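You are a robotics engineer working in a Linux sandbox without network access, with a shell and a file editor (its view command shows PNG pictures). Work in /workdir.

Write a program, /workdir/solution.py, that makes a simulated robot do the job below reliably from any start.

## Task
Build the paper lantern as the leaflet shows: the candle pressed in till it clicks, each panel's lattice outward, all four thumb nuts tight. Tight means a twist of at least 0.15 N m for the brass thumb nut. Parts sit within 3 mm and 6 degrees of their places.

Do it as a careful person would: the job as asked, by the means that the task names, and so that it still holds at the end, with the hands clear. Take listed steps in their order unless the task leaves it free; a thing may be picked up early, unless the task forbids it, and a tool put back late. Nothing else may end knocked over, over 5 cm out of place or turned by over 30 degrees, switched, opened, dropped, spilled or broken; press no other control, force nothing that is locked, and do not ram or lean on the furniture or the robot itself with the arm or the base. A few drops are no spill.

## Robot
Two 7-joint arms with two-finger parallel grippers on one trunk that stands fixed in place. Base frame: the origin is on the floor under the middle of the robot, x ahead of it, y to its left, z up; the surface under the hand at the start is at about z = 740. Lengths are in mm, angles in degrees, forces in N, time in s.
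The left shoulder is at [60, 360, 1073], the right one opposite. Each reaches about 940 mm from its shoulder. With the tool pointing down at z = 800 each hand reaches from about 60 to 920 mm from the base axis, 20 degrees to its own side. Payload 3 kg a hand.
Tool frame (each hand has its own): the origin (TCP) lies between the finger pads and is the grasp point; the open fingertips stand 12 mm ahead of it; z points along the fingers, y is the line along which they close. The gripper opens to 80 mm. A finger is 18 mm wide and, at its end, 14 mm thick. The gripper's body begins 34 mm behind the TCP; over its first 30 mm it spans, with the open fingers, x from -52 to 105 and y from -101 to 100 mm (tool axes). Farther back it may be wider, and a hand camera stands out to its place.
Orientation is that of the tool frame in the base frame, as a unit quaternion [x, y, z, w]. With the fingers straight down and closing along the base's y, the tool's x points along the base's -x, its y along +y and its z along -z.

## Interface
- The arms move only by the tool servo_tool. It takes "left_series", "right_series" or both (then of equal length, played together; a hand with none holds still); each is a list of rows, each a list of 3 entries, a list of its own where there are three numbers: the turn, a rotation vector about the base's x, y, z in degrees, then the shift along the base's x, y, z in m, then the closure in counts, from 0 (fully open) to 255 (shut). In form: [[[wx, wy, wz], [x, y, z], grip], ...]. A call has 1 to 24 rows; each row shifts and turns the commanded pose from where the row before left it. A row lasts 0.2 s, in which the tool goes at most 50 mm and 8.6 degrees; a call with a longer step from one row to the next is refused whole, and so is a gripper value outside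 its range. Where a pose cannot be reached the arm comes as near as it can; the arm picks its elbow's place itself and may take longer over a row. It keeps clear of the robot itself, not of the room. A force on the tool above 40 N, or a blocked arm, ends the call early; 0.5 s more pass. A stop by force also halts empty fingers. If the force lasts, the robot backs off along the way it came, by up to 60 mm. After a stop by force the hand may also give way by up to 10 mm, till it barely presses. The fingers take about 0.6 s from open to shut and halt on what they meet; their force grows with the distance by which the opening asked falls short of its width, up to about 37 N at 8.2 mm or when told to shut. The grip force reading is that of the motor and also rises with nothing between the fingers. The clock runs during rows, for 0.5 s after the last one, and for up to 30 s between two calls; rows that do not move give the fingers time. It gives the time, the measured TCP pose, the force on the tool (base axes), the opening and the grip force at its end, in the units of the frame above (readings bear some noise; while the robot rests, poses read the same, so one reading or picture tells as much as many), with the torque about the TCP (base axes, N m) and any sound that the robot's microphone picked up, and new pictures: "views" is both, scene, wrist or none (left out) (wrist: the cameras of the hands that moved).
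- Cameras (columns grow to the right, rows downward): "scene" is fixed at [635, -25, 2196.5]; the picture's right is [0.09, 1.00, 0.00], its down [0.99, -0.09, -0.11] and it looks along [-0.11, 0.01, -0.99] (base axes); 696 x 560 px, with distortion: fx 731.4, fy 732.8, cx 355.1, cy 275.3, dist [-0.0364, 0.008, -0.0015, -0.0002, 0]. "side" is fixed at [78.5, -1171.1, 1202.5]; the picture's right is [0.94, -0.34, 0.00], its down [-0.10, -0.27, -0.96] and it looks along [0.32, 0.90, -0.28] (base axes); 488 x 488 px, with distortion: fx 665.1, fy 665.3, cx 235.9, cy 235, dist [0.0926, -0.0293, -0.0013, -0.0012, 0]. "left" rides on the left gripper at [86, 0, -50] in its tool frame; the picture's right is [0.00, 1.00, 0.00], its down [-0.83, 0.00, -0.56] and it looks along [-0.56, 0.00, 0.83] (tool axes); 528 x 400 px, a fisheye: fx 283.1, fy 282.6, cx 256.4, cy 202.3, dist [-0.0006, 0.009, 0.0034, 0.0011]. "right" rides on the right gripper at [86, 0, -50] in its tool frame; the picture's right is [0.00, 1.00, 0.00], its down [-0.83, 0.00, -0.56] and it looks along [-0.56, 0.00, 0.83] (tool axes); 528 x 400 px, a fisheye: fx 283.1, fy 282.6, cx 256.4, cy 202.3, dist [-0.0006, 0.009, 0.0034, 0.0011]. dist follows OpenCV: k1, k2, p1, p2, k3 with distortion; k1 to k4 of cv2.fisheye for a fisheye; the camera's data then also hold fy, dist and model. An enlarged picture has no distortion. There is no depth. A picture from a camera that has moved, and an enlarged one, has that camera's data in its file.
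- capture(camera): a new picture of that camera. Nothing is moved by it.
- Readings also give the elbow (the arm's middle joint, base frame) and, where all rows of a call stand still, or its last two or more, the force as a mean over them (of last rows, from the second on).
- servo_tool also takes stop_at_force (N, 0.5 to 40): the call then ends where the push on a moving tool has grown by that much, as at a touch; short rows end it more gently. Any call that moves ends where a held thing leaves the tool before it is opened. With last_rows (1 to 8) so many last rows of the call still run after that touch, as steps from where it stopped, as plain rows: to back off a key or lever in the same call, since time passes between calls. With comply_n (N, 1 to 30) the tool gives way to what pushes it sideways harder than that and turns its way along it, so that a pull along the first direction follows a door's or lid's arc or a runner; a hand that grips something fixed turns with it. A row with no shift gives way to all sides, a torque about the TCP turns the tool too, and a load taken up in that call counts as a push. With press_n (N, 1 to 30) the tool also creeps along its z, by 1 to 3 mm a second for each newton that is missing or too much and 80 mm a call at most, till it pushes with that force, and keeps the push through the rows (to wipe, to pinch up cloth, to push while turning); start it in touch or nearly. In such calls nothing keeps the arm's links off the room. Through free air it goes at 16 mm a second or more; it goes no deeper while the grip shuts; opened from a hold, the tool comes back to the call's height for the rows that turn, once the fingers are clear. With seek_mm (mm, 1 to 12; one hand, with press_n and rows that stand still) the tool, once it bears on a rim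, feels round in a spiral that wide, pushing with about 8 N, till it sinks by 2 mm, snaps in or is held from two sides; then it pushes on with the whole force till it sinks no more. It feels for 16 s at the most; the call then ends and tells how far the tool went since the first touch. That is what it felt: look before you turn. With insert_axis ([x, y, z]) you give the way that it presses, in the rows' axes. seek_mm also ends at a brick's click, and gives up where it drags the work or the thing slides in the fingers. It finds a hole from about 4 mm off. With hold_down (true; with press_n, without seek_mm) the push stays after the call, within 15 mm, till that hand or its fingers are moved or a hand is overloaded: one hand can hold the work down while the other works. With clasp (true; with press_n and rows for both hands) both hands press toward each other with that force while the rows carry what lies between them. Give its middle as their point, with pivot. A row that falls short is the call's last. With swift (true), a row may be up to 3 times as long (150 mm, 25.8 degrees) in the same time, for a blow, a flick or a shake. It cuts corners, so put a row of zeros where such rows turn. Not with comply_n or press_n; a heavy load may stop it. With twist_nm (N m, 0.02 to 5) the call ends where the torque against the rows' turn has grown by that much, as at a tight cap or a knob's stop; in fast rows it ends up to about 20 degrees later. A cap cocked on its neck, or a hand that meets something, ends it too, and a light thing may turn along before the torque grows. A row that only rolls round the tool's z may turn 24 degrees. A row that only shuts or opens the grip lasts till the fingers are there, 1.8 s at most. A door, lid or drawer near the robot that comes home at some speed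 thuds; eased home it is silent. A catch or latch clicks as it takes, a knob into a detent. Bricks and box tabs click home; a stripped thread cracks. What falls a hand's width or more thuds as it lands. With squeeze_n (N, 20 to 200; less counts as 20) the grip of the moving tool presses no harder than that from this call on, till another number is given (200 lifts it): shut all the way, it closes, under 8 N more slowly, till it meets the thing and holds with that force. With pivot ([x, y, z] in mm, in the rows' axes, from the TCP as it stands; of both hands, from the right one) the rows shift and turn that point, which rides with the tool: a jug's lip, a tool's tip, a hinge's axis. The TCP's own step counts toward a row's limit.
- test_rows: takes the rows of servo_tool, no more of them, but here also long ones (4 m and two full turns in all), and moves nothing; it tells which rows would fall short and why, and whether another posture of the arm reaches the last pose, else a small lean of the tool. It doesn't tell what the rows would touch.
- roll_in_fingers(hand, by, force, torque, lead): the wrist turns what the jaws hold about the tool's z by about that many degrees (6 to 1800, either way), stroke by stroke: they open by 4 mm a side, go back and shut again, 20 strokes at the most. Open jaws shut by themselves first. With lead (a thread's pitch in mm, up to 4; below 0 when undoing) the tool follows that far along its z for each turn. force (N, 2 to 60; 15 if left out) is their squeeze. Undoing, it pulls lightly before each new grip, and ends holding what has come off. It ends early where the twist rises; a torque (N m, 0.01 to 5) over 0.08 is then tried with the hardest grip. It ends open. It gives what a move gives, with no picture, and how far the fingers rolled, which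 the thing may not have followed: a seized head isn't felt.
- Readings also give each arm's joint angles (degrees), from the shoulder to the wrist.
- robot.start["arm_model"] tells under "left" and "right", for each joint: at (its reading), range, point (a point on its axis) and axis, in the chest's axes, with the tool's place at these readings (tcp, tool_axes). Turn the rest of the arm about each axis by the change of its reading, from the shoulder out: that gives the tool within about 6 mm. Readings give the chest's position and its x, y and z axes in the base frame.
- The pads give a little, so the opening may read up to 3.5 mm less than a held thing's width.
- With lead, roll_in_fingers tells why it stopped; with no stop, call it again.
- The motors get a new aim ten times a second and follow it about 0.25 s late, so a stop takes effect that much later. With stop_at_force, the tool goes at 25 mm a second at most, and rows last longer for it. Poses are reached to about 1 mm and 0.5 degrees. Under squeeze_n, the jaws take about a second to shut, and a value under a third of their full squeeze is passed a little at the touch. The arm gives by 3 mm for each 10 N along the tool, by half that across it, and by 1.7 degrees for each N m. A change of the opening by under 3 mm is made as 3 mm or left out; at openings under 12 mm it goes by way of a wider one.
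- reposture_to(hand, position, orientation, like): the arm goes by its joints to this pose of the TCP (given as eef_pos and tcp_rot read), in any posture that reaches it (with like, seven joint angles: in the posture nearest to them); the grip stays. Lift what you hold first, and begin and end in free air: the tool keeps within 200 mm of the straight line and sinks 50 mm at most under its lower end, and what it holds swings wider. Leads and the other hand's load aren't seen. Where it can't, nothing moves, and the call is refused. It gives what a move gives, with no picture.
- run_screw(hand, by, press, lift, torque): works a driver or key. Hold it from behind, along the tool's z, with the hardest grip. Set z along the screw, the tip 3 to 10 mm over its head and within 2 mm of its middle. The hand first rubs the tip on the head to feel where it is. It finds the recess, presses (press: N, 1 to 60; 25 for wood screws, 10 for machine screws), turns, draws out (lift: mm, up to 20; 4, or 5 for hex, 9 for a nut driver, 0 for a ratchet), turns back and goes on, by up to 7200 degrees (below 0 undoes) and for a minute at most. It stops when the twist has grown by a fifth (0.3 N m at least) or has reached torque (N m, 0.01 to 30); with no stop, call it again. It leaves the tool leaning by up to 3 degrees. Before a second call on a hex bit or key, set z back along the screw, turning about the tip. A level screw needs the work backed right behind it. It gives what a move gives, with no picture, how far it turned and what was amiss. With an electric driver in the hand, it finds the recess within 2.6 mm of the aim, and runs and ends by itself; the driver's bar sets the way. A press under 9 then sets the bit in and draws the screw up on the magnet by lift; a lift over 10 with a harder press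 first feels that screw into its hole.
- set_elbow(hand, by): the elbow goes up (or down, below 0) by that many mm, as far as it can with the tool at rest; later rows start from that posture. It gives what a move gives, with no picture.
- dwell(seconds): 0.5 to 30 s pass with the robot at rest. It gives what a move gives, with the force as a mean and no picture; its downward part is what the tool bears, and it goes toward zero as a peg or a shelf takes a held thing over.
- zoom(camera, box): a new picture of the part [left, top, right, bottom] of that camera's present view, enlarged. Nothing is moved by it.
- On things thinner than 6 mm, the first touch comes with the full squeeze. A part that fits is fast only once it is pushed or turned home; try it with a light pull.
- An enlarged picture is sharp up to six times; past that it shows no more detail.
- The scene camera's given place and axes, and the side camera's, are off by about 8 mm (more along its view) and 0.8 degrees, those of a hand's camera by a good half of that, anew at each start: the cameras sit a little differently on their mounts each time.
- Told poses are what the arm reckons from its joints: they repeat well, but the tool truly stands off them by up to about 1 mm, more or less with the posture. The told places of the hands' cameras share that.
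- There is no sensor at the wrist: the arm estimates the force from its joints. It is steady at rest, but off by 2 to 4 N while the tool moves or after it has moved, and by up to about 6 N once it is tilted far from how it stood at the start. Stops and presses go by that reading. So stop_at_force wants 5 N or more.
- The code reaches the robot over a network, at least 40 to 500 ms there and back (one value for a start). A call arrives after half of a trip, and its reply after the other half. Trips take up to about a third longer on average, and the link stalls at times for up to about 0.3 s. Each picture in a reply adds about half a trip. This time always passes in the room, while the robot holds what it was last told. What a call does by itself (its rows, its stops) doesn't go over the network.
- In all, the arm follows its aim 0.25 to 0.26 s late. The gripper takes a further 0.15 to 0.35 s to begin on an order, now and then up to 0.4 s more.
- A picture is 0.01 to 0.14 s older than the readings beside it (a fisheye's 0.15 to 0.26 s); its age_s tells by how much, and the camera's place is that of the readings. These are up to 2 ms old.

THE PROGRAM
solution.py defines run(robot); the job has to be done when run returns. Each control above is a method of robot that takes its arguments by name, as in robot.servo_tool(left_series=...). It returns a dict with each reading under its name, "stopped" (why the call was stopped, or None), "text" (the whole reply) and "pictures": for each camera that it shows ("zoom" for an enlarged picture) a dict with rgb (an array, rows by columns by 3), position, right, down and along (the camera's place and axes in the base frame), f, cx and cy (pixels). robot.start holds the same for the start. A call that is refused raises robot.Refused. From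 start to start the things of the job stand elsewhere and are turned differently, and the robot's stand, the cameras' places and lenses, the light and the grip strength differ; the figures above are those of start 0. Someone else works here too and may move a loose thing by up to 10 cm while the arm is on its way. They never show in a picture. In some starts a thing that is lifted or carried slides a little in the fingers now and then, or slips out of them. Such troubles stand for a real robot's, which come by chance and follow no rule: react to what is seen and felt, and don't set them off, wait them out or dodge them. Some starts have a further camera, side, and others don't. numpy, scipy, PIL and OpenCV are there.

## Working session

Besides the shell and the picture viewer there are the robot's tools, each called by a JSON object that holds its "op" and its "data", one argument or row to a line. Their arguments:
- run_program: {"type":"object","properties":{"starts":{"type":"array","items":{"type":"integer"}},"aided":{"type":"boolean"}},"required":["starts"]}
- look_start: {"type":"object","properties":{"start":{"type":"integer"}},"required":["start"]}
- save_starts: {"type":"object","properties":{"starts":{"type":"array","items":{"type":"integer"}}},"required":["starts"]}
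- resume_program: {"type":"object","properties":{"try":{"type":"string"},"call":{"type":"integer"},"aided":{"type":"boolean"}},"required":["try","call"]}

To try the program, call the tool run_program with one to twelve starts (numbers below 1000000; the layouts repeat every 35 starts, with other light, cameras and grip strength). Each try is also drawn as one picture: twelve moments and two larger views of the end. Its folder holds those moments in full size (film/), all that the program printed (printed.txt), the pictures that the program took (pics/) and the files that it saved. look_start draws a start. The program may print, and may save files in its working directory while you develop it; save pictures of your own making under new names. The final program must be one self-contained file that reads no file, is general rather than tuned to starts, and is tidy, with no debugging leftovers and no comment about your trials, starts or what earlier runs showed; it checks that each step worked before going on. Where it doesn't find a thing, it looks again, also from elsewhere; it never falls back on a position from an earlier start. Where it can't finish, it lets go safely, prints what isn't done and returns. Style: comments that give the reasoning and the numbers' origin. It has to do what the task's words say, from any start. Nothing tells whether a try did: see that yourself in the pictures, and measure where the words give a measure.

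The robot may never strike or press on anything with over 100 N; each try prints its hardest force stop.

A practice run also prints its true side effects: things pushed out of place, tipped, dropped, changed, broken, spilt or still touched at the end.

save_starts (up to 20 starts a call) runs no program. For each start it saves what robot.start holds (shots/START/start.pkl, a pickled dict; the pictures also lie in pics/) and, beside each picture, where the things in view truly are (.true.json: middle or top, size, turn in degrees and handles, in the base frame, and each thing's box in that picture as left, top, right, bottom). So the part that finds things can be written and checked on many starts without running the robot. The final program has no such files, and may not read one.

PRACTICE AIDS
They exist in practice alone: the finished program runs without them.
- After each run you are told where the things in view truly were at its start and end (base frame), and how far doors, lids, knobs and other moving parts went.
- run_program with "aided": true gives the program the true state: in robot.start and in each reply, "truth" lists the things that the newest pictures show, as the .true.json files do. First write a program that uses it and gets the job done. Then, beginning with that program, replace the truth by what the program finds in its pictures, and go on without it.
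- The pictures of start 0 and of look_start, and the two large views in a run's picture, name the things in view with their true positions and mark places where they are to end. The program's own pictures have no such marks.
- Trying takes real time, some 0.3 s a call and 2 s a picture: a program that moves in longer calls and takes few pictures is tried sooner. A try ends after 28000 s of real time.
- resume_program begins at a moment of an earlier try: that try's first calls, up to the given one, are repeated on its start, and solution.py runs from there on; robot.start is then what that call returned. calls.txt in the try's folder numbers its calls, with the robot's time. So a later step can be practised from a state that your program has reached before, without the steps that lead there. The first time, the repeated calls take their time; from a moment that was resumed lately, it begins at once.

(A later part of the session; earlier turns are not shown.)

```bash
cd /workdir; sed -n 1,330p src/g_job.py
```

```text
# ---------------------------------------------------------------------------------------------
# Taking a part and setting it down
# ---------------------------------------------------------------------------------------------

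# Over its grip, where the hand stops to measure a part. A large one is checked again from close by.
HOVER = {"base": 150, "candle": 70, "post": 60, "panel": 60, "frame": 120, "nut": 70}
# How a part may lie in the fingers other than planned, along and about the tool's axes.
IN_HAND = {"base": (1.5, 0.5, 1, 1, 1, 3), "candle": (2, 0.4, 2, 0.5, 3, 0.5), "post": (2, 0.4, 1.5, 0.3, 2, 0.3),
           "panel": (0.7, 0.7, 0.3, 0.4, 0.5, 0.1), "frame": (1, 1, 1, 1, 1, 1), "nut": (1.5, 0.5, 1.5, 0, 0, 0)}
# With no more than this left to go, a part is in and may be let go.
# A nut that has caught its thread has some 5 mm to go, one on the stud's tip 7.
NEARLY_HOME = {"candle": 3, "post": 7, "panel": 20, "frame": 5, "nut": 6}
# Where a part is tried when it doesn't go in at the measured place.
NUDGES = [(0, 0), (0, 0), (1, 0), (-1, 0), (0, 1), (0, -1)]


class NoWay(Setback):
    """No grip takes a part from where it is to where it belongs."""


class Lost(Setback):
    """A part has left the fingers."""


class Regrip(Setback):
    """A part lies in the fingers so that it had better be put back and taken anew."""


class GiveUp(Exception):
    """The job cannot be finished."""


class Fitter(Bench):
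    def __init__(self, robot):
        super().__init__(robot)
        self.work_spot, self.way_made = None, False
        self.grip = self.origin = None   # of the part that was taken last
        self.tried = []

    def vacant(self, kind, places, holder):
        """Seats at those of these places in the holder that no other such part takes up."""
        seats = [Seat(place, holder) for place in places]
        return lambda arm, thing: [seat for seat in seats if all(
            distance(seat.pose, other.pose) > 30 for other in self.of_kind(kind) if other.holder is holder and other is not thing)]

    def plan(self, things, choices, seats):
        """The best arm, thing, grip and seat. seats: gives the seats for an arm and a thing."""
        plans = []
        for thing in things:
            obstacles = self.obstacles(thing)
            for arm in self.arms:
                if np.linalg.norm(thing.pose[:2, 3] - arm.shoulder[:2]) < 950:
                    plans += [(*plan, arm, thing)
                              for plan in plans_for(arm, thing, choices, seats(arm, thing), obstacles, self.tried)]
        for _, grip, seat, arm, thing in sorted(plans, key=lambda plan: plan[0])[:12]:
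            start, end, kind = thing.pose @ grip.place, seat.pose @ grip.place, thing.kind
            lifted, lined_up = raised(start, self.lift(thing)), raised(end, seat.heights(kind)[0])
            coming = route(arm, arm.aim, arm.pulled_in(raised(start, HOVER[kind])), grip.opening, self.obstacles())
            going = route(arm, lifted, lined_up, grip.width, self.obstacles(thing), thing, grip.place)
            if coming and going and self.use(arm).would_follow(coming, [start], going, [raised(end, -4)]):
                return arm, thing, grip, seat
        raise NoWay(f"no grip takes the {things[0].kind} to its place")

    def lift(self, thing):
        """How far a part has to rise to be free of what it stands in."""
        return LINE_UP[thing.kind][0] if thing.sits_in(self.base) else 25

    def inspect(self, arm, thing):
        """Measures a part from where the hand is; tells whether it is there."""
        view = arm.zoom(thing.corners(), 14)
        if not self.measure([view], thing):
            return False
        if thing.kind == "post" and thing.holder:
            turn = groove_turn([view], thing, self.things)
            if turn is None:
                turn = self.look_over(arm, thing, groove_turn, [(turn, 1000, 86) for turn in (0, -90, 80)])
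            thing.turn_round(turn)
        return True

    def look_over(self, arm, thing, judge, lookouts):
        """Looks at a part from one place after another till the views tell which way round it is."""
        views = []
        for lookout in lookouts:
            self.go(arm, arm.lookout(thing.middle(), *lookout))
            views = views * (thing.kind == "post") + [arm.zoom(thing.corners(), 14)]   # a post shows two faces at a time
            if not self.measure(views[-1:], thing):
                self.find_again(arm, thing)
                views = []
            turn = judge(views, thing, self.things)
            if turn is not None:
                return turn
        raise Setback(f"the views don't tell which way round the {thing.kind} is")

    def approach(self, things, choices, seats):
        """Brings a hand over one of the things, till the picture from there agrees with the plan."""
        measured, unseen = None, []
        for _ in range(6):
            arm, thing, grip, seat = self.plan(things, choices, seats)
            kind, planned = thing.kind, thing.pose
            arm.open_to(grip.opening)
            hover = arm.pulled_in(raised(planned @ grip.place, HOVER[kind]))
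            if np.linalg.norm(hover[:3, 3] - arm.aim[:3, 3]) > 10 or np.abs(turn_between(hover, arm.aim)).max() > 8:
                self.go(arm, hover)
            elif measured is thing:
                return arm, thing, grip, seat
            if not self.inspect(arm, thing):
                unseen.append(thing)
                if unseen.count(thing) == 3 and kind != "base":
                    self.miss(thing)
                    break
                self.find_again(arm, thing)
                if kind == "candle":   # its wick has to be looked for anew
                    raise Setback("the candle has been moved")
                continue
            measured = thing
            if distance(planned, thing.pose) < 2 and np.abs(turn_between(planned, thing.pose)).max() < 5:
                return arm, thing, grip, seat
        raise Setback(f"the {kind} doesn't stay where it is seen")

    def grasp(self, arm, thing, grip):
        """Shuts the fingers on a part; gives the way out. One that leans is approached and drawn
        along its own lean, or it would drag its stand."""
        kind, target = thing.kind, thing.pose @ grip.place
        axis = thing.pose[:3, 2] if thing.holder else unit((0, 0, 1) - target[2, 1] * target[:3, 1])
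        arm.steer_to(pose(*22 * axis) @ target, tolerance=0.7)
        if HOVER[kind] > 100 and not self.measure([arm.zoom(thing.corners())], thing, 3, 0.3):
            raise Setback(f"the {kind} is no longer where it was measured")
        if arm.feel_along(target[:3, 3] - arm.hand.pose[:3, 3], 8, 8):
            raise Setback(f"the fingers met something on their way to the {kind}")
        arm.open_to(0, squeeze_n=25 if kind == "candle" else 200)   # wax is spared the full grip
        if abs(arm.opening - grip.width) > 3.5:
            arm.open_to(grip.opening)
            raise Setback(f"the fingers closed to {arm.opening} mm, not on the {kind}")
        return axis

    def take(self, things, choices, seats):
        """Picks one of the things up; gives the arm, the thing and its seat."""
        arm, thing, grip, seat = self.approach(things, choices, seats)
        target, height = thing.pose @ grip.place, self.lift(thing)
        self.tried.append((arm, thing, grip))
        axis = self.grasp(arm, thing, grip)
        self.grip, self.origin = grip, Seat(thing.home if thing.holder else thing.place, thing.holder)
        thing.aloft, thing.seats = False, [near for near in (seat, self.origin) if near.holder]
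        # The pads centre the part between them and square it; along them it stays as it stood.
        offset = apply(inverse(target), arm.hand.pose[:3, 3]) * [1, 0, 1]
        thing.holder, thing.place = arm.hand, pose(*-offset) @ inverse(grip.place)
        gripped_at = arm.aim
        arm.travel(line(gripped_at, pose(*height * axis) @ gripped_at, 8))
        middle = thing.middle()
        if thing.kind != "panel" and not (self.gauge_load(arm, thing) and middle[2] - thing.middle()[2] < 5):
            self.check_hold(arm)
            arm.feel_along(gripped_at[:3, 3] - arm.aim[:3, 3], 6)
            self.release(arm, thing, self.origin)
            raise Setback(f"the {thing.kind} did not lie in the fingers as it should")
        return arm, thing, seat

    def aimed(self, seat):
        """The seat, shifted and turned with the posts around it, which have play in their sockets."""
        tops = np.array([apply(post.place, (0, 0, POST_LENGTH))[:2] for post in self.posts_at(seat)])
        if not len(tops):
            return seat.pose
        places = PITCH * np.sign(tops)
        a, b = places - places.mean(0), tops - tops.mean(0)
        turn = np.degrees(np.arctan2((a[:, 0] * b[:, 1] - a[:, 1] * b[:, 0]).sum(), (a * b).sum()))
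        return self.base.pose @ pose(*(tops - places).mean(0)) @ turned(seat.place, turn)

    def posts_at(self, seat):
        return [post for post in self.of_kind("post")
                if post.holder is seat.holder is self.base and distance(post.pose, seat.pose) < 95]

    def look_across(self, arm, nut, sight):
        """One view hardly tells how far off a stud is, and the nut has to meet it within 1.5 mm.
        This is a second, from a quarter turn round; the nut has moved since, so it is masked."""
        start = arm.aim
        aside = min((turned(start, turn) for turn in (90, -90)), key=lambda T: abs(arm.wrist_turn(T) + 45))
        arm.travel(line(start, aside))
        view = arm.zoom(sight)
        view.screens.append(Thing("hand", nut.pose, solids=[drum(HAND, 18, (-1, 4)), drum(HAND, 27, (3, 18.5))]))
        arm.travel(line(aside, start))
        return view

    def find_stud(self, views, post, frame):
        """A stud has 1.5 mm of play in the frame's hole, and bright streaks that pass for edges,
        so it is tried all round. Puts the post's model right under it."""
        hole = min((frame.pose @ pose(PITCH * i, PITCH * j) for i, j in CORNERS), key=lambda T: distance(T, post.pose))
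        best = (0.0, post.pose)
        for offset in [(0, 0), *1.2 * np.array(CORNERS)]:
            stud = Thing("stud", pose(*hole[:2, 3] + offset, post.pose[2, 3], yaw_of(post.pose)))
            share = fit(views, [(stud, (0.7, 0.7, 0, 0, 0, 0))], self.others(post), 2)[0]
            best = max(best, (share, stud.pose), key=lambda entry: entry[0])
        post.pose = best[1]
        return best[0] > SEEN

    def line_up(self, arm, thing, seat):
        """Measures the held part and its seat in the same picture, so that the camera's errors
        cancel; tells for each of the two whether it is seen."""
        kind, holder, posts = thing.kind, seat.holder, self.posts_at(seat)
        # A panel shows badly here, and so does what the camera sees level, in shade against the
        # room: these have been gauged before.
        gauged = kind == "panel" or (arm.aim @ MOUNT)[2, 2] > -0.35
        if kind == "panel" and posts:
            sight = np.concatenate([apply(post.pose, [(14 * i, 14 * j, z) for i, j in CORNERS for z in (100, STUD_TOP)])
                                    for post in posts])
        else:
            sight = np.r_[thing.corners(), apply(seat.pose, [(28 * i, 28 * j, 0) for i, j in CORNERS])]
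        views = [self.look_across(arm, thing, sight)] if kind == "nut" else []
        views.append(arm.zoom(sight))
        if kind == "post" and not gauged:
            self.gauge(views, arm, thing)
        loose = posts + [frame for frame in self.of_kind("frame") if frame.holder is holder and frame is not thing]
        before = [(part, part.place) for part in (thing, holder, *loose)]
        for part in (holder, *loose):
            part.settle()
        unknowns = [(holder, (2, 2, 2 if len(views) > 1 else 0.4, 0, 0, 1))] + [(part, PLAY[part.kind]) for part in loose]
        if not gauged:
            unknowns.append((thing, IN_HAND[kind], arm.hand.pose))
        parts = [thing, *self.group(holder)]
        shares = dict(zip(parts, fit(views, unknowns, self.things, 4, parts)))
        held = shares[thing] > SEEN or (gauged and kind != "panel")
        there = max(shares[part] for part in posts or [holder]) > SEEN
        if kind == "nut":
            there = shares[loose[-1]] > 0.45 and self.find_stud(views, *loose)
        holder.settle()
        for part, place in before:
            if not (held if part is thing else there):
                part.place = place
        return held, there

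    def gauge(self, views, arm, thing):
        """Fits a part to how it lies in the fingers, where it may have turned or slid down; gives
        the share of its edges that the views show, or 0 if that is too little."""
        start, best = thing.pose, (0.0, thing.pose)
        wide = np.maximum(IN_HAND[thing.kind], (4, 0, 4, 0, 4 * (thing.kind != "nut"), 0))
        tries = [(0, IN_HAND[thing.kind], 3), (0, wide, 12)]
        for slide, freedom, span in tries + [(slide, wide, 5) for slide in (7, 14, 21) if thing.kind in SLIDERS]:
            thing.pose = raised(start, -slide)
            share = fit(views, [(thing, freedom, arm.hand.pose)], self.things, span)[0]
            if share > max(SEEN, best[0] + 0.04):
                best = share, thing.pose
            if best[0] > (0.96 if thing.kind in SLIDERS else 0.85):
                break
        thing.pose = best[1]
        return best[0]

    def gauge_load(self, arm, thing):
        """Takes the pictures for that. A panel is tried both ways round as well."""
        views = [arm.zoom(np.r_[thing.corners(), thing.corners() - (0, 0, 18 * (thing.kind in SLIDERS))])]
        if thing.kind != "panel":
            return self.gauge(views, arm, thing)
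        end = 54 * np.sign(apply(inverse(thing.pose), views[0].camera[:3, 3])[0])   # its lower edge is seen end on
        views.append(arm.zoom(apply(thing.pose, [(end, -6, -18), (end, 6, -18), (end, 0, 60), (1.1 * end, 0, 0)])))
        share, place = self.gauge(views, arm, thing), thing.place
        if share < 0.92:
            thing.place = place @ pose(yaw=180)
            if self.gauge(views, arm, thing) > share + 0.12:
                self.origin.turn_round(180)
                raise Regrip("the panel's lattice is on its other face")
            thing.place = place
        return share

    def show_to_camera(self, arm, thing, seat):
        """Gauges a part against the bare table, where it shows well."""
        over, obstacles = raised(seat.pose @ inverse(thing.place), 190), self.obstacles(thing)
        if thing.kind == "panel":
            seen = apply(thing.place, [(x, y, z) for x in (-60, 60) for y in (-12, 12) for z in (0, 40, 80)])
            seen = seen[seen[:, 0] > seen[:, 0].mean()]   # the camera's end of it
        else:
            over = tool(*over[:2, 3], CLEAR_HEIGHT + 60, tool_yaw(over), -20)
            seen = apply(inverse(arm.hand.pose), thing.corners())

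        def merit(T):
            clear = arm.reaches(T) and min(room(arm, T, arm.opening, obstacles),
                                           load_room(thing, T @ thing.place, obstacles)) > 15
            return self.backdrop(T, seen, self.table, self.others(thing)) + 2 * clear - (distance(T, over) + distance(T, arm.aim)) / 4000

        self.go(arm, max((pose(x, y) @ over for x in range(-180, 181, 60) for y in range(-180, 181, 60)), key=merit))
        if not self.gauge_load(arm, thing):
            raise Setback(f"the {thing.kind} is not seen in the fingers")

    def lower(self, arm, thing, seat, nudge, again):
        """One go at setting the held part into its seat; tells whether it is in."""
        kind, heights = thing.kind, seat.heights(thing.kind)
        if kind == "panel" or (again and (seat.pose @ inverse(thing.place) @ MOUNT)[2, 2] > -0.35):
            self.show_to_camera(arm, thing, seat)
        target = seat.pose @ inverse(thing.place)
        self.go(arm, raised(target, heights[0]))
        for height in heights:
            if height != heights[0] and arm.sink_to(raised(target, height), 6) > 3:
                break
            if seat.holder is not None:
                held, there = self.line_up(arm, thing, seat)
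                if not (held and there):
                    arm.travel(line(arm.aim, raised(arm.aim, heights[0] - height), 8))
                    if not there:
                        self.find_again(arm, seat.holder)
                    elif kind != "panel" and not self.gauge_load(arm, thing):
                        raise Setback(f"the {kind} is not seen in the fingers")
                    return False
            target = self.aimed(seat) @ pose(*nudge) @ inverse(thing.place)
            arm.steer_to(raised(target, height), thing.place[:3, 3], 0.35 if seat.holder and height == heights[-1] else 1.2)
        else:
            if self.push_home(arm, thing, seat, target) and arm.reply["stopped"] and self.holds(arm):
                return True
        self.check_hold(arm)
        blocked = "forearm" in (arm.reply["stopped"] or "")
        arm.travel(line(arm.aim, raised(arm.aim, target[2, 3] + heights[0] - arm.hand.pose[2, 3]), 8))
        if blocked:
            raise Regrip(f"the {arm.name} forearm has no room at the {kind}'s place")
        return False

    def push_home(self, arm, thing, seat, target):
        """Lowers a part that has been lined up till it bears; tells whether it is in its seat then."""
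        kind = thing.kind

        def left(force=6):
            return arm.sink_to(raised(target, -5), force) - 5

        gap = left()
        if not seat.in_lantern:
            return gap < 6
        if kind == "candle" and gap > NEARLY_HOME[kind] and not arm.clicked:
            left(16)   # if it has only slid in the fingers, this clicks it in
        elif kind == "nut" and NEARLY_HOME[kind] < gap < 10:
            gap = self.feel_for_stud(arm, left)
        elif kind != "nut" and 4 < gap < LINE_UP[kind][-1] - 9:   # it has entered, but rubs
            gap = left(10)
        return arm.clicked if kind == "candle" and gap > NEARLY_HOME[kind] else gap < NEARLY_HOME[kind]

    def feel_for_stud(self, arm, left):
        """The nut may stand on the stud's tip, beside its hole. It is tried all round in steps so
```

```bash
cd /workdir; sed -n 331,570p src/g_job.py
```

```text
        small that they do no harm if it has caught the thread after all."""
        start = arm.aim
        for step in ((1.5, 0), (-1.5, 0), (0, 1.5), (0, -1.5), (0, 0)):
            arm.travel([raised(arm.aim, 2.5), raised(start @ pose(*step), 2.5)])
            gap = left()
            if gap < NEARLY_HOME["nut"]:
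                break
        return gap

    def holds(self, arm):
        """A post that has slid may hang by its stud."""
        least = 2.5 if self.load(arm).kind == "post" else self.grip.width - 3.5
        return arm.opening > least and "left the tool" not in (arm.reply["stopped"] or "")

    def check_hold(self, arm):
        thing = self.load(arm)
        if thing is not None and not self.holds(arm):
            raise Lost(f"the {thing.kind} has slipped from the fingers")

    def put(self, arm, thing, seat):
        """Sets the held part into its seat, or else back where it came from."""
        for goal in (seat, self.origin):
            for count, nudge in enumerate(NUDGES):
                try:
                    done = self.lower(arm, thing, goal, nudge, count > 0)
                except Lost:
                    raise
                except Setback as setback:
                    self.check_hold(arm)
                    print("Setback:", setback)
                    self.rise_clear(arm)
                    if isinstance(setback, Regrip) and goal is not self.origin:
                        break
                    continue
                if done and goal is seat:
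                    return
                if done:
                    self.release(arm, thing, goal)
                    raise Setback(f"the {thing.kind} doesn't go into its place")
        raise GiveUp(f"the {thing.kind} goes neither into its place nor back")

    def release(self, arm, thing, seat):
        thing.sit(seat)
        arm.open_to(self.grip.opening)
        self.rise(arm, HOVER[thing.kind])

    def rise_clear(self, arm):
        """Straight up, till the hand and what it holds are over everything."""
        load = self.load(arm)
        lowest = arm.aim[2, 3] - 35 if load is None else load.corners()[:, 2].min()
        if lowest < CLEAR_HEIGHT - 5:
            self.rise(arm, CLEAR_HEIGHT - lowest)

    def rise(self, arm, height):
        arm.travel([arm.pulled_in(T) for T in line(arm.aim, raised(arm.aim, height), 15)])

    def carry(self, things, choices, seats):
        arm, thing, seat = self.take(things, choices, seats)
        self.put(arm, thing, seat)
        self.release(arm, thing, seat)
        return arm, thing, seat

    # ---- Making room

    def clearance(self, without):
        """From each cell to the table's edge or to the nearest clutter, low thing and tall thing."""
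        gaps = {True: [], False: []}
        for thing in self.others(without):
            gaps[bool(thing.corners()[:, 2].max() > TABLE + 50)].append(self.gap_to(thing))
        far = [np.full(GRID.shape[:2], 999.0)]
        return (ndimage.distance_transform_edt(self.table) * CELL,
                np.min(gaps[False] + far, 0), np.min(gaps[True] + far, 0))

    def free_spots(self, arm, thing):
        """Places on the table in easy reach and clear of the work spot, with their costs, from near to far."""
        edge, low, tall = self.clearance(thing)
        size = np.linalg.norm(np.ptp(thing.corners()[:, :2], axis=0)) / 2
        reach = np.linalg.norm(GRID - arm.shoulder[:2], axis=-1)
        fine = ((np.minimum(edge, low) > max(70, size + 15)) & (tall > 110) & (reach > 380) & (reach < 640)
                & ~cells_near(self.work_spot[:2, 3], 240))
        costs = np.where(fine, np.linalg.norm(GRID - thing.pose[:2, 3], axis=-1) / 300 + 60 / (1 + low) + 200 / (1 + tall), np.inf)
        while costs.min() < np.inf:
            cell = np.unravel_index(costs.argmin(), costs.shape)
            yield pose(*GRID[cell], TABLE), costs[cell]
            costs[cells_near(GRID[cell], 70)] = np.inf

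    def free_seats(self, arm, thing, next_grips):
        """Places where one of these grips has room; a fallen part is to lie there as it does now."""
        obstacles, seats = self.obstacles(thing), []
        rests = [pose(pitch=90) @ pose(yaw=yaw) for yaw in (0, 90, 180, 270)] + RESTING[thing.kind] * (thing.kind != "post")
        model = Thing(thing.kind, max(rests, key=lambda T: T[2, :3] @ thing.pose[2, :3]))
        model.settle()
        rest = pose(*-model.middle()[:2], -TABLE) @ model.place
        for spot, cost in self.free_spots(arm, thing):
            if tilt_of(rest) == 0:
                places = [spot @ pose(yaw=yaw_of(thing.pose) + arm.heading(spot) - arm.heading(thing.pose)) @ rest]
            else:
                places = [spot @ pose(yaw=arm.heading(spot) + turn) @ rest for turn in (-90, 0, 90, 180)]
            seats += [Seat(place, cost=cost) for place in places
                      if any(column_room(arm, place @ grip.place, grip.opening, obstacles) > 1.5 for grip in next_grips)]
            if len(seats) >= 6:
                break
        return seats

    def tilted_seats(self, arm, thing):
        return [TiltedSeat(spot @ tool(0, 0, 0, arm.heading(spot) + turn, lean), cost=cost)
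                for spot, cost in islice(self.free_spots(arm, thing), 5) for turn in range(0, 360, 45) for lean in TIPPING]

    @contextmanager
    def at_full_stretch(self):
        """What is out of easy reach is fetched with the arm all but straight."""
        for arm in self.arms:
            arm.longest = FULL_STRETCH
        try:
            yield
        finally:
            for arm in self.arms:
                arm.longest = EASY_STRETCH

    def move_aside(self, things, next_grips=None):
        """Takes one of these parts, which all lie alike, to where it can be taken with one of these
        grips, or else with one for fitting it."""
        thing = things[0]
        fallen = thing.kind == "nut" and tilt_of(thing.pose) > 45
        choices = grips_as_it_lies(thing, both_ways(15, 30)) if fallen else ANY_GRIPS[thing.kind]
        seats = partial(self.free_seats, next_grips=next_grips or GRIPS[thing.kind])
        try:
            self.carry(things, choices, seats)
        except NoWay:
            with self.at_full_stretch():
                self.carry(things, choices, seats)

    def tip_up(self, nut):
        """Turns a fallen nut by most of a quarter turn toward upright, and lets it drop the rest.
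        One on its side has to be taken from its closed end for that."""
        choices = [grip for grip in grips_as_it_lies(nut, TIPPING) if tilt_of(nut.pose) > 135 or grip.place[2, 2] < 0]
        try:
            self.carry([nut], choices, self.tilted_seats)
            self.miss(nut)
        except NoWay:
            self.move_aside([nut], choices)

    def access(self, thing):
        """The most room that any grip on the candle or a nut will have when its turn comes."""
        staying = ("post stand", "panel stand") + (("post", "panel", "frame") if thing.kind == "candle" else ())
        obstacles = self.surfaces([other for other in self.things if other.kind in staying])
        arm = self.nearest_arm(thing.pose)
        with self.at_full_stretch():
            return max(column_room(arm, thing.pose @ grip.place, grip.opening, obstacles) for grip in ANY_GRIPS[thing.kind])

    def make_way(self):
        """Where the post stand keeps the hands off a small part, it is slid aside by one of its
        posts: just once, and by less than the 50 mm that it may end out of place."""
        stand, = self.of_kind("post stand")
        cramped = [thing for thing in self.of_kind("candle") + self.of_kind("nut")
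                   if distance(thing.pose, stand.pose) < 220 and self.access(thing) < 2]
        start, neighbours, best = stand.pose, self.obstacles(stand), (2, None)
        for shift in [start[:3, :2] @ step for step in ((40, 0), (-40, 0), (0, 40), (0, -40))] if cramped else []:
            stand.pose = pose(*shift) @ start
            merit = min([load_room(stand, stand.pose, neighbours)] + [self.access(thing) for thing in cramped])
            best = max(best, (merit, shift), key=lambda entry: entry[0])
        stand.pose = start
        if best[1] is not None and distance(start, stand.home) < 10:
            self.drag(stand, best[1])
        self.way_made = True

    def drag(self, holder, shift):
        """Slides a stand or the lantern over the table by a post or the frame. Held on its trailing
        side it cannot tip over, and a post that is pushed with a pad's face cannot tip in the fingers."""
        options, around = [], self.obstacles(holder)
        for handle in [thing for thing in self.group(holder) if thing.kind in ("post", "frame")]:
            obstacles = self.obstacles(handle)
            for arm, grip in product(self.arms, GRIPS[handle.kind]):
                start = handle.pose @ grip.place
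                least = (column_room(arm, start, grip.opening, obstacles)
                         and column_room(arm, pose(*shift) @ start, grip.opening, around))
                ahead, facing = unit(shift) @ (start - holder.pose)[:3, 3], abs(unit(shift) @ start[:3, 1])
                if least and (ahead < -20 or facing > 0.9):
                    options.append((grip.cost + 5 / (1 + least) + ahead / 60 - 4 * facing
                                    + abs(arm.wrist_turn(start) + 40) / 200, arm, handle, grip))
        if not options:
            raise NoWay(f"no grip slides the {holder.kind} aside")
        _, arm, handle, grip = min(options, key=lambda option: option[0])
        self.use(arm).open_to(grip.opening)
        self.go(arm, arm.pulled_in(raised(handle.pose @ grip.place, HOVER[handle.kind])))
        if not self.measure([arm.zoom(handle.corners(), 14)], handle):
            self.find_again(arm, holder)
            raise Setback(f"the {holder.kind} has been moved")
        self.grasp(arm, handle, grip)
        start = arm.hand.pose
        arm.move(pose(*shift) @ arm.aim, 4, stop_at_force=15)
        holder.pose = pose(*(arm.hand.pose - start)[:2, 3]) @ holder.pose
        arm.open_to(grip.opening)
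        self.rise(arm, HOVER[handle.kind])
        self.find_again(arm, holder)

    def draw_lantern_off(self, thing):
        """Away from a part that has fallen so near to it that the hand has no room, as far as it is free to go."""
        obstacles = self.surfaces([other for other in self.others(self.base) if other is not thing])
        edge, points = ndimage.distance_transform_edt(self.table) * CELL, apply(thing.pose, thing.edge_points)
        near = load_room(self.base, self.base.pose, points)
        options = []
        for heading in range(0, 360, 15) if near < 130 else []:
            for length in range(10, 150, 10):
                shift = pose(yaw=heading)[:3, 0] * length
                place = pose(*shift) @ self.base.pose
                gain = load_room(self.base, place, points) - near
                farther = distance(place, pose(*thing.middle())) > distance(self.base.pose, pose(*thing.middle()))
                if not (farther and gain >= 0 and load_room(self.base, place, obstacles) > 4
                        and edge[cell_at(place[:3, 3])] > 95 and place[0, 3] > 340):
                    break
                options += [(gain - length / 5, shift)] * int(gain > 40)
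        for _, shift in sorted(options, key=lambda option: -option[0])[:8]:
            with suppress(NoWay):
                self.drag(self.base, shift)
                self.miss(thing)
                return
        raise NoWay(f"the {thing.kind} lies where no hand gets at it")

    def choose_work_spot(self, stuck):
        """Where both arms reach all corners of the lantern with upright tools and the hands have
        room beside the stands, near the base and with few small parts in the way. stuck: those
        that can't be moved yet."""
        gaps = [ndimage.distance_transform_edt(self.table) * CELL - 115, GRID[..., 0] - 420]
        gaps += [650 - np.linalg.norm(GRID - arm.shoulder[:2], axis=-1) for arm in self.arms]
        gaps += [self.gap_to(thing) - 170 for thing in self.things if thing.kind in ("post stand", "panel stand", "frame")]
        for nut in self.of_kind("nut"):   # to fetch a far one, the forearm has to lie low
            arm = self.nearest_arm(nut.pose)
            if distance(nut.pose, pose(*arm.shoulder)) > 840:
                gaps.append(np.abs((GRID - arm.shoulder[:2]) @ (arm.outward(nut.pose)[::-1] * [1, -1])) - 200)
        merit = np.minimum(np.min(gaps, 0), 10) - np.linalg.norm(GRID - self.base.pose[:2, 3], axis=-1) / 50
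        for thing in self.of_kind("nut") + self.of_kind("candle"):
            gap = self.gap_to(thing)
            merit -= (gap < 120) * (1000 if thing in stuck else 8) + (gap < 170) * 8
        spot = pose(*GRID[np.unravel_index(merit.argmax(), merit.shape)], TABLE)
        # The last joint lacks a sixth of a full turn. With the base square to the arm that brings
        # the panels, that gap falls between two sides of the lantern.
        heading = self.nearest_arm(self.of_kind("panel stand")[0].pose).heading(spot)
        yaw = yaw_of(self.base.pose)
        return spot @ pose(yaw=yaw + (heading - yaw + 45) % 90 - 45)
```

```bash
cd /workdir; cat src/h_flat.py; cat devlayer.py | head -90
```

```text
# ---------------------------------------------------------------------------------------------
# Picking up a panel that lies flat
# ---------------------------------------------------------------------------------------------
# It is wider than the fingers open. So it is shoved over the table till a short edge lies at
# something that can back it. One fingertip then pushes the opposite edge, swings it up by friction,
# and lets it tip back onto the other finger.
# A patch is the level pose under a panel's middle, with its x along the panel's length.

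HALF_PANEL = np.array([PANEL_HEIGHT / 2, 54.5])
SHOVE_OPENING = 40.0
SHOVE_RADIUS = 90.0   # before fingers that far apart, a panel follows curves of 60 mm and more
SCOOP_GRIPS = grips(4.5, [(x, 0, PANEL_HEIGHT - 15) for x in both_ways(15)], (0, 180), [0])


def swing(angle, slack=0.0):
    """The pushing fingertip's outer edge, as seen from the backing, with the panel at this angle.
    To keep the edge under load, the backing is driven off by 10 mm while the panel is still low;
    later its foot sticks, and the arm's give provides the push. Rolled early, the tip mostly gets
    under the edge, which is safer still; the other finger just clears the table for that."""
    foot, length = np.interp(angle, (0, 30), (-4, -10)), np.interp(angle, (0, 45), (PANEL_HEIGHT, PANEL_HEIGHT - 2.5))
    edge = apply(pose(foot, pitch=-angle), (length + slack, 0, 1.1))
    return pose(*edge, pitch=np.interp(angle, (0, 20, 50, 68), (0, 30, 32, 45)))


# The swing; the fingertip, 14 mm thick, draws back and off the edge; the fingers go to where they grip.
SCOOP = [swing(angle) for angle in range(0, 77, 4)] + [
    swing(76, 8), swing(76, 8) @ pose(-15), pose(-10, pitch=38) @ pose(-14 - SHOVE_OPENING / 2, 0, PANEL_HEIGHT - 29)]


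def patch_of(panel):
    across, along = panel.pose[:3, 0], panel.pose[:3, 2]
    yaw = np.degrees(np.arctan2(along[1], along[0]) if abs(along[2]) < abs(across[2]) else np.arctan2(across[0], -across[1]))
    return pose(*panel.middle()[:2], TABLE, yaw)


def shoves(patch, edge, points):
    """The ways (lists of patches) in which a panel can be shoved past these points by this edge:
    round a curve and then straight on. One that lies on something must not get farther onto it."""
    start, half = patch @ pose(yaw=edge), (HALF_PANEL if edge % 180 == 0 else HALF_PANEL[::-1]) - 1.5

    def overlaps(T, runs):
        x, y, _ = apply(inverse(T), points).T
        return (np.abs(x[np.abs(y) < half[1], None] - runs) < half[0]).sum(0)

    most, runs, back = 1.2 * overlaps(start, [0])[0], np.arange(0, 250, 8), pose(yaw=-edge)
    for side in (-1, 1):
        centre, curve = pose(y=side * SHOVE_RADIUS), []
        for turn in range(0, 61, 5):
            curve.append(start @ centre @ pose(yaw=side * turn) @ inverse(centre))
            counts = overlaps(curve[-1], runs)
            free = np.cumprod(counts <= most).sum()
            if not free:
                break
            way = [T @ back for T in curve + [curve[-1] @ pose(run) for run in runs[1:free]]]
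            for k in {0, 5, 11, 18, free - 1} if turn or side > 0 else []:
                if k < free and counts[k] == 0 and k + turn > 0:
                    yield way[:len(curve) + k]


def scoop_ways(patch, backing):
    """The tool's way for each grip whose pad is opposite to where the panel meets the backing."""
    for end in (0, 180):
        x, y, _ = apply(inverse(patch @ pose(yaw=end)), backing).T
        ahead = (np.abs(y) < HALF_PANEL[1]) & (x > 0)
        nearest = x[ahead].min(initial=1e3)
        if nearest < HALF_PANEL[0] + 12:
            met, foot = -y[ahead & (x < nearest + 2)], patch @ pose(yaw=end) @ pose(nearest, yaw=180)
            for grip in SCOOP_GRIPS:
                if met.min() - 6 < grip.place[0, 3] < met.max() + 6:
                    hold = pose(14 + SHOVE_OPENING / 2, 0, 12 - grip.place[2, 3], 90) @ grip.place
                    yield grip, [foot @ T @ hold for T in (pose(nearest + HALF_PANEL[0] + 6, 0, 1.1), *SCOOP)]


class Scooper(Fitter):
    def __init__(self, robot):
        super().__init__(robot)
        self.panels_sorted = False   # whether it is known which face of each bears the lattice

    def has_room(self, arm, way, obstacles):
        """For a hand that goes this way and then rises."""
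        return (column_room(arm, way[-1], SHOVE_OPENING, obstacles) > 1
                and all(arm.reaches(T) and room(arm, T, SHOVE_OPENING, obstacles) > 1 for T in way[::max(1, len(way) // 6)]))

    def backings(self):
        """What may be driven off a little. The stands must end within 50 mm of where they were."""
        return [thing for thing in self.things if thing.kind in ("base", "frame")
                or (thing.kind.endswith("stand") and distance(thing.pose, thing.home) < 25)]

    def scoop_for(self, panel, patch, backing, holds, obstacles):
        """The arm, grip and way that scoop a panel up from this patch, or None. holds: the arms and
        grips with which it can be set down again."""
        options = [(self.tried.count((arm, panel, grip)) + grip.cost + abs(arm.wrist_turn(way[0]) + 45) / 200, arm, grip, way)
                   for grip, way in scoop_ways(patch, backing) for arm in self.arms if (arm, grip) in holds]
        return next(((arm, grip, way) for _, arm, grip, way in sorted(options, key=lambda option: option[0])
                     if self.has_room(arm, way[:1], obstacles) and self.has_room(arm, way, obstacles)), None)

    def pushers(self, patch, surface, edge, obstacles):
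        """With which arm, from where, and at which place over the patch the tool can shove by this
        edge. The hand may lean over the panel; leaning back, the fingertips would climb onto it."""
        x, _, z = apply(pose(yaw=-edge), surface).T
        height = max(z[x < x.mean()].min() - 1.5, 2.6)
        arms = self.arms[::-self.nearest_arm(patch).side]
        for lean, offset, yaw, arm in product((0, 15, 30), (0, -18, 18), (180, 0), arms):
            place = pose(x.min(), offset, height, pitch=lean) @ tool(-9.5, 0, 10.5, yaw)
            start = patch @ pose(yaw=edge) @ pose(-5) @ place
            if self.has_room(arm, [start], obstacles) and room(arm, start, SHOVE_OPENING, apply(patch, surface)) > 0:
                yield arm, start, pose(yaw=edge) @ place

    def first_shove(self, panel, can_scoop, obstacles):
        """Of up to three shoves after which the panel can be scooped up: the arm, its way, and the
        patch where the first ends. The search goes on from the patches that lie most freely."""
        start = patch_of(panel)
        points = np.r_[obstacles, grid_at(TABLE)[ndimage.binary_dilation(self.table) & ~self.table]]
        points = points[np.linalg.norm(points[:, :2] - start[:2, 3], axis=1) < 550]
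        flat = np.array([(*HALF_PANEL * corner, 0) for corner in CORNERS])

        def shove_for(patches, pushers):
            ways = ((arm, [first] + [patch @ place for patch in patches]) for arm, first, place in pushers)
            return next(((arm, way, patches[-1]) for arm, way in ways if self.has_room(arm, way, obstacles)), None)

        states, seen = [(start, apply(inverse(start) @ panel.pose, panel.edge_points), None)], set()
        for left in (2, 1, 0):
            moves = []
            for (patch, surface, first), edge in product(states, (0, 90, 180, 270)):
                pushers = list(self.pushers(patch, surface, edge, obstacles))
                moves += [(patches, pushers, first) for patches in (shoves(patch, edge, points) if pushers else [])]
            for patches, pushers, first in sorted(moves, key=lambda move: len(move[0])):
                shove = can_scoop(patches[-1]) and shove_for(patches, pushers)
                if shove:
                    return first or shove
            states = []
            for patches, pushers, first in sorted(moves, key=lambda move: -cdist([move[0][-1][:3, 3]], points).min()):
                key = (*np.round(patches[-1][:2, 3] / 35), round(yaw_of(patches[-1]) / 25))
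                shove = len(states) < 15 * left and key not in seen and shove_for(patches, pushers)
                if shove:
                    seen.add(key)
                    states.append((patches[-1], flat, first or shove))
        raise NoWay("the fallen panel can't be got at")

    def skim(self, arm, way, gap):
        """Feels for the table, then goes the way with the fingertips that far over it; tells whether
        it came to its end."""
        self.use(arm).open_to(SHOVE_OPENING)
        self.go(arm, arm.pulled_in(raised(way[0], 45)))
        arm.steer_to(raised(way[0], 14), tolerance=0.7)
        rise = max(arm.sink_to(raised(way[0], -4), 6) - 4 + gap, -2.5)
        if rise > 3:
            return False
        way = [arm.aim] + [raised(T, rise) for T in way]
        return not arm.follow([T for a, b in zip(way, way[1:]) for T in line(a, b, 5)], stop_at_force=25)

    def stand_panel_up(self, panel):
        """Into a slot of its stand, or one shove nearer to that."""
        stand, = self.of_kind("panel stand")
        self.panels_sorted = False
        slots = self.vacant("panel", [place @ pose(yaw=yaw) for place in PANEL_SLOTS for yaw in (0, 180)], stand)
        if tilt_of(panel.pose) > 90:   # it is the same either end up
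            panel.place = panel.place @ pose(z=PANEL_HEIGHT, pitch=180)
        if tilt_of(panel.pose) < 55:
            with suppress(NoWay):
                self.carry([panel], GRIPS["panel"], slots)
                return
        obstacles = self.obstacles(panel)
        holds = {(arm, grip): seat for arm in self.arms for grip in SCOOP_GRIPS for seat in slots(arm, panel)
                 if column_room(arm, seat.pose @ grip.place, grip.opening, obstacles) > 0}
        backing = self.surfaces(self.backings())
        can_scoop = partial(self.scoop_for, panel, backing=backing[backing[:, 2] < TABLE + 4], holds=holds, obstacles=obstacles)
        scoop = None if panel.aloft or tilt_of(panel.pose) < 55 else can_scoop(patch_of(panel))
        if scoop:
            self.scoop_up(panel, *scoop, holds[scoop[:2]])
            return
        arm, way, end = self.first_shove(panel, can_scoop, obstacles)
        self.miss(panel)
        panel.place = pose(*end[:2, 3])
        self.skim(arm, way, 1.2)
        arm.travel(line(arm.aim, pose(*-4 * unit(way[-1][:3, 3] - way[-2][:3, 3])) @ arm.aim))

    def scoop_up(self, panel, arm, grip, way, seat):
        self.tried.append((arm, panel, grip))
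        self.miss(panel)
        if self.skim(arm, way, -0.6):
            arm.open_to(0, squeeze_n=200)
        if not 2.5 < arm.opening < grip.width + 3.5:
            arm.open_to(SHOVE_OPENING)
            raise Setback("the fallen panel did not come up")
        panel.holder, panel.place, panel.aloft = arm.hand, inverse(grip.place), False
        self.grip, self.origin, panel.seats = grip, seat, [seat]
        backing = min(self.backings(), key=lambda thing: cdist([panel.pose[:3, 3]], apply(thing.pose, thing.edge_points)).min())
        arm.travel(line(arm.aim, arm.aim @ pose(z=-25), 8))
        self.find_again(arm, backing)
        self.put(arm, panel, seat)
        self.release(arm, panel, seat)
import time,traceback,functools,pickle,warnings
warnings.simplefilter('ignore')
np.set_printoptions(precision=2,suppress=True,linewidth=250)
LOG=open('log.txt','w',buffering=1); ST=dict(calls=0,t=0,depth=0,n=0,job=None)
def log(*a): print(f"{ST['calls']:4d} {ST['t']:6.0f}"+'  '*ST['depth'],*a,file=LOG)
def pp(T):
    e=Rotation.from_matrix(T[:3,:3]).as_euler('ZYX',degrees=True)
    return '(%.1f %.1f %.1f|%.1f %.1f %.1f)'%(*T[:3,3],*e)
def sh(x):
    if isinstance(x,Seat): return 'seat'+pp(x.pose)
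    if isinstance(x,Thing): return x.kind+pp(x.pose)
    if isinstance(x,Arm): return x.name
    if isinstance(x,Grip): return f'grip{pp(x.place)}c{x.cost:.1f}'
    if isinstance(x,np.ndarray): return pp(x) if x.shape==(4,4) else (str(x) if x.size<17 else '')
    if isinstance(x,tuple): return ' '.join(sh(y) for y in x)
    if isinstance(x,(float,np.floating)): return f'{x:.2f}'
    if isinstance(x,(int,str,bool,np.bool_,np.integer)) or x is None: return str(x)
    return ''
def draw(view,things):
    im=np.clip(view.rgb,0,255).astype(np.uint8)[:,:,::-1].copy()
    for t in things:
        if not len(t.edge_points): continue
        T=t.pose; P=apply(T,t.edge_points); G=t.edge_tangents@T[:3,:3].T
        e=find_edges(view,P,G,things,0.8)
        if e is None: continue
        for (u,v),w in zip(view.project(P[e[0]]),e[4]): cv2.circle(im,(int(round(u)),int(round(v))),0 if view.lens.focal[0]<500 else 1,(255,255,0) if w>0 else (255,0,255),-1)
    return im
def traced(f,name,enter=False):
    @functools.wraps(f)
    def g(*a,**k):
        if enter: log('>',name,*[sh(x) for x in a]); ST['depth']+=1
        try: r=f(*a,**k)
        except Setback as e:
            if not getattr(e,'told',0): log('!!',name,e); e.told=1
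            raise
        finally:
            if enter: ST['depth']-=1
        if not enter or r is not None: log(name,*[sh(x) for x in a if not enter],'=>',sh(r))
        return r
    return g
for c,names in ((Bench,'survey view_fingertips calibrate find_again find_anywhere look_for identify'),(Fitter,'make_way drag draw_lantern_off grasp put lower release move_aside tip_up look_over'),(Lantern,'stand_post_up stand_panel_up scoop_up first_shove skim place_base fit_candle press_candle fit_post fit_panel fit_frame fit_nut tighten finish')):
    for n in names.split():
        if hasattr(c,n): setattr(c,n,traced(getattr(c,n),n,True))
for c,names in ((Fitter,'plan line_up gauge_load choose_work_spot feel_for_stud'),(Arm,'sink_to reposture'),(Arm,'twist_in_steps'),(Lantern,'bears_twist')):
    for n in names.split(): setattr(c,n,traced(getattr(c,n),n))
for n in 'groove_turn wick_turn lattice_turn hunt'.split(): globals()[n]=traced(globals()[n],n)
_search=search
def search(views,group,others,where):
    for r in _search(views,group,others,where): log('search',sh(group[0]),f'{r:.2f}'); yield r
_fit=fit
def fit(views,unknowns,things,span,parts=None):
    before=[u[0].pose for u in unknowns]; r=_fit(views,unknowns,things,span,parts)
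    P=parts or [u[0] for u in unknowns]; tag=''
    if r[0]<.7 and r.max()<.9 or r[0]<.55 and P[0].kind!='panel' or ST.get('all'):
        tag=f"f{ST['calls']}_{ST['n']}"; ST['n']+=1; cv2.imwrite(tag+'.jpg',draw(views[-1],list({id(t):t for t in [*P,*things]}.values())))
    log('fit',len(views),' '.join(f'{p.kind}:{s:.2f}' for p,s in zip(P,r) if s>0 or p is P[0]),'|',' '.join(u[0].kind+pp(inverse(b)@u[0].pose) for u,b in list(zip(unknowns,before))[:4]),tag)
    return r
_steer=Arm.steer_to
def steer_to(s,target,point=(0,0,0),tolerance=0.35):
    c=ST['calls']; _steer(s,target,point,tolerance); log('steer',ST['calls']-c,'miss',apply(target,point)-apply(s.hand.pose,point),'lag',s.aim[:3,3]-s.hand.pose[:3,3],'q7',s.reply[s.name+'_joint angles'][6],round(s.wrist_turn(s.aim)),'stretch',round(s.stretch(s.aim)))
Arm.steer_to=steer_to
class Spy:
    def __init__(s,r): s._r=r; s.start=r.start; s.Refused=r.Refused
    def __getattr__(s,n):
        f=getattr(s._r,n)
        def g(**k):
            r=f(**k); ST['calls']+=1; ST['t']=r.get('time_s',ST['t'])
            if n=='test_rows':
                if any('fall short' in key for key in r): log('test_rows',r['text'][:300].replace('\n',' '))
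            elif n=='roll_in_fingers': h=k['hand']; log('roll',r['stopped'],r.get('fingers rolled'),r.get('strokes'),r[h+'_eef_pos'],'F',r[h+'_ft_force'],'T',r[h+'_ft_torque'],r.get('heard'))
            elif (r.get('stopped') and 'stop_at_force' not in k) or r.get('heard'): log('STOP',r.get('stopped'),'heard',r.get('heard'))
            elif r.get('stopped'): h='left' if 'left_series' in k else 'right'; log('touch',r['stopped'][:18],'' if 'changed by as much' in r['stopped'] else r['stopped'],'F',r[h+'_ft_force'],'T',r[h+'_ft_torque'],'o',r[h+'_opening'])
            if 0: h='left' if 'left_series' in k else 'right'; log('shut',r[h+'_opening'],r[h+'_finger_force'])
            return r
        return g
_init=Lantern.__init__
def init(s,r): _init(s,r); ST['job']=s
Lantern.__init__=init
_run=run
def run(robot):
    t=time.time()
    try: _run(Spy(robot))
    except Exception: log(traceback.format_exc()); print(traceback.format_exc()[-600:])
    for th in ST['job'].things: log('end',sh(th))
    for a in ST['job'].arms: log('mount',pp(inverse(MOUNT)@a.mount.pose))
    print(f"real {time.time()-t:.0f}s cpu {time.process_time():.0f}s sim {ST['t']:.0f}s calls {ST['calls']}")

_lf=Bench.look_for
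def lf(s,thing):
    dump(s,f"state{ST['calls']}.pkl"); return _lf(s,thing)
```

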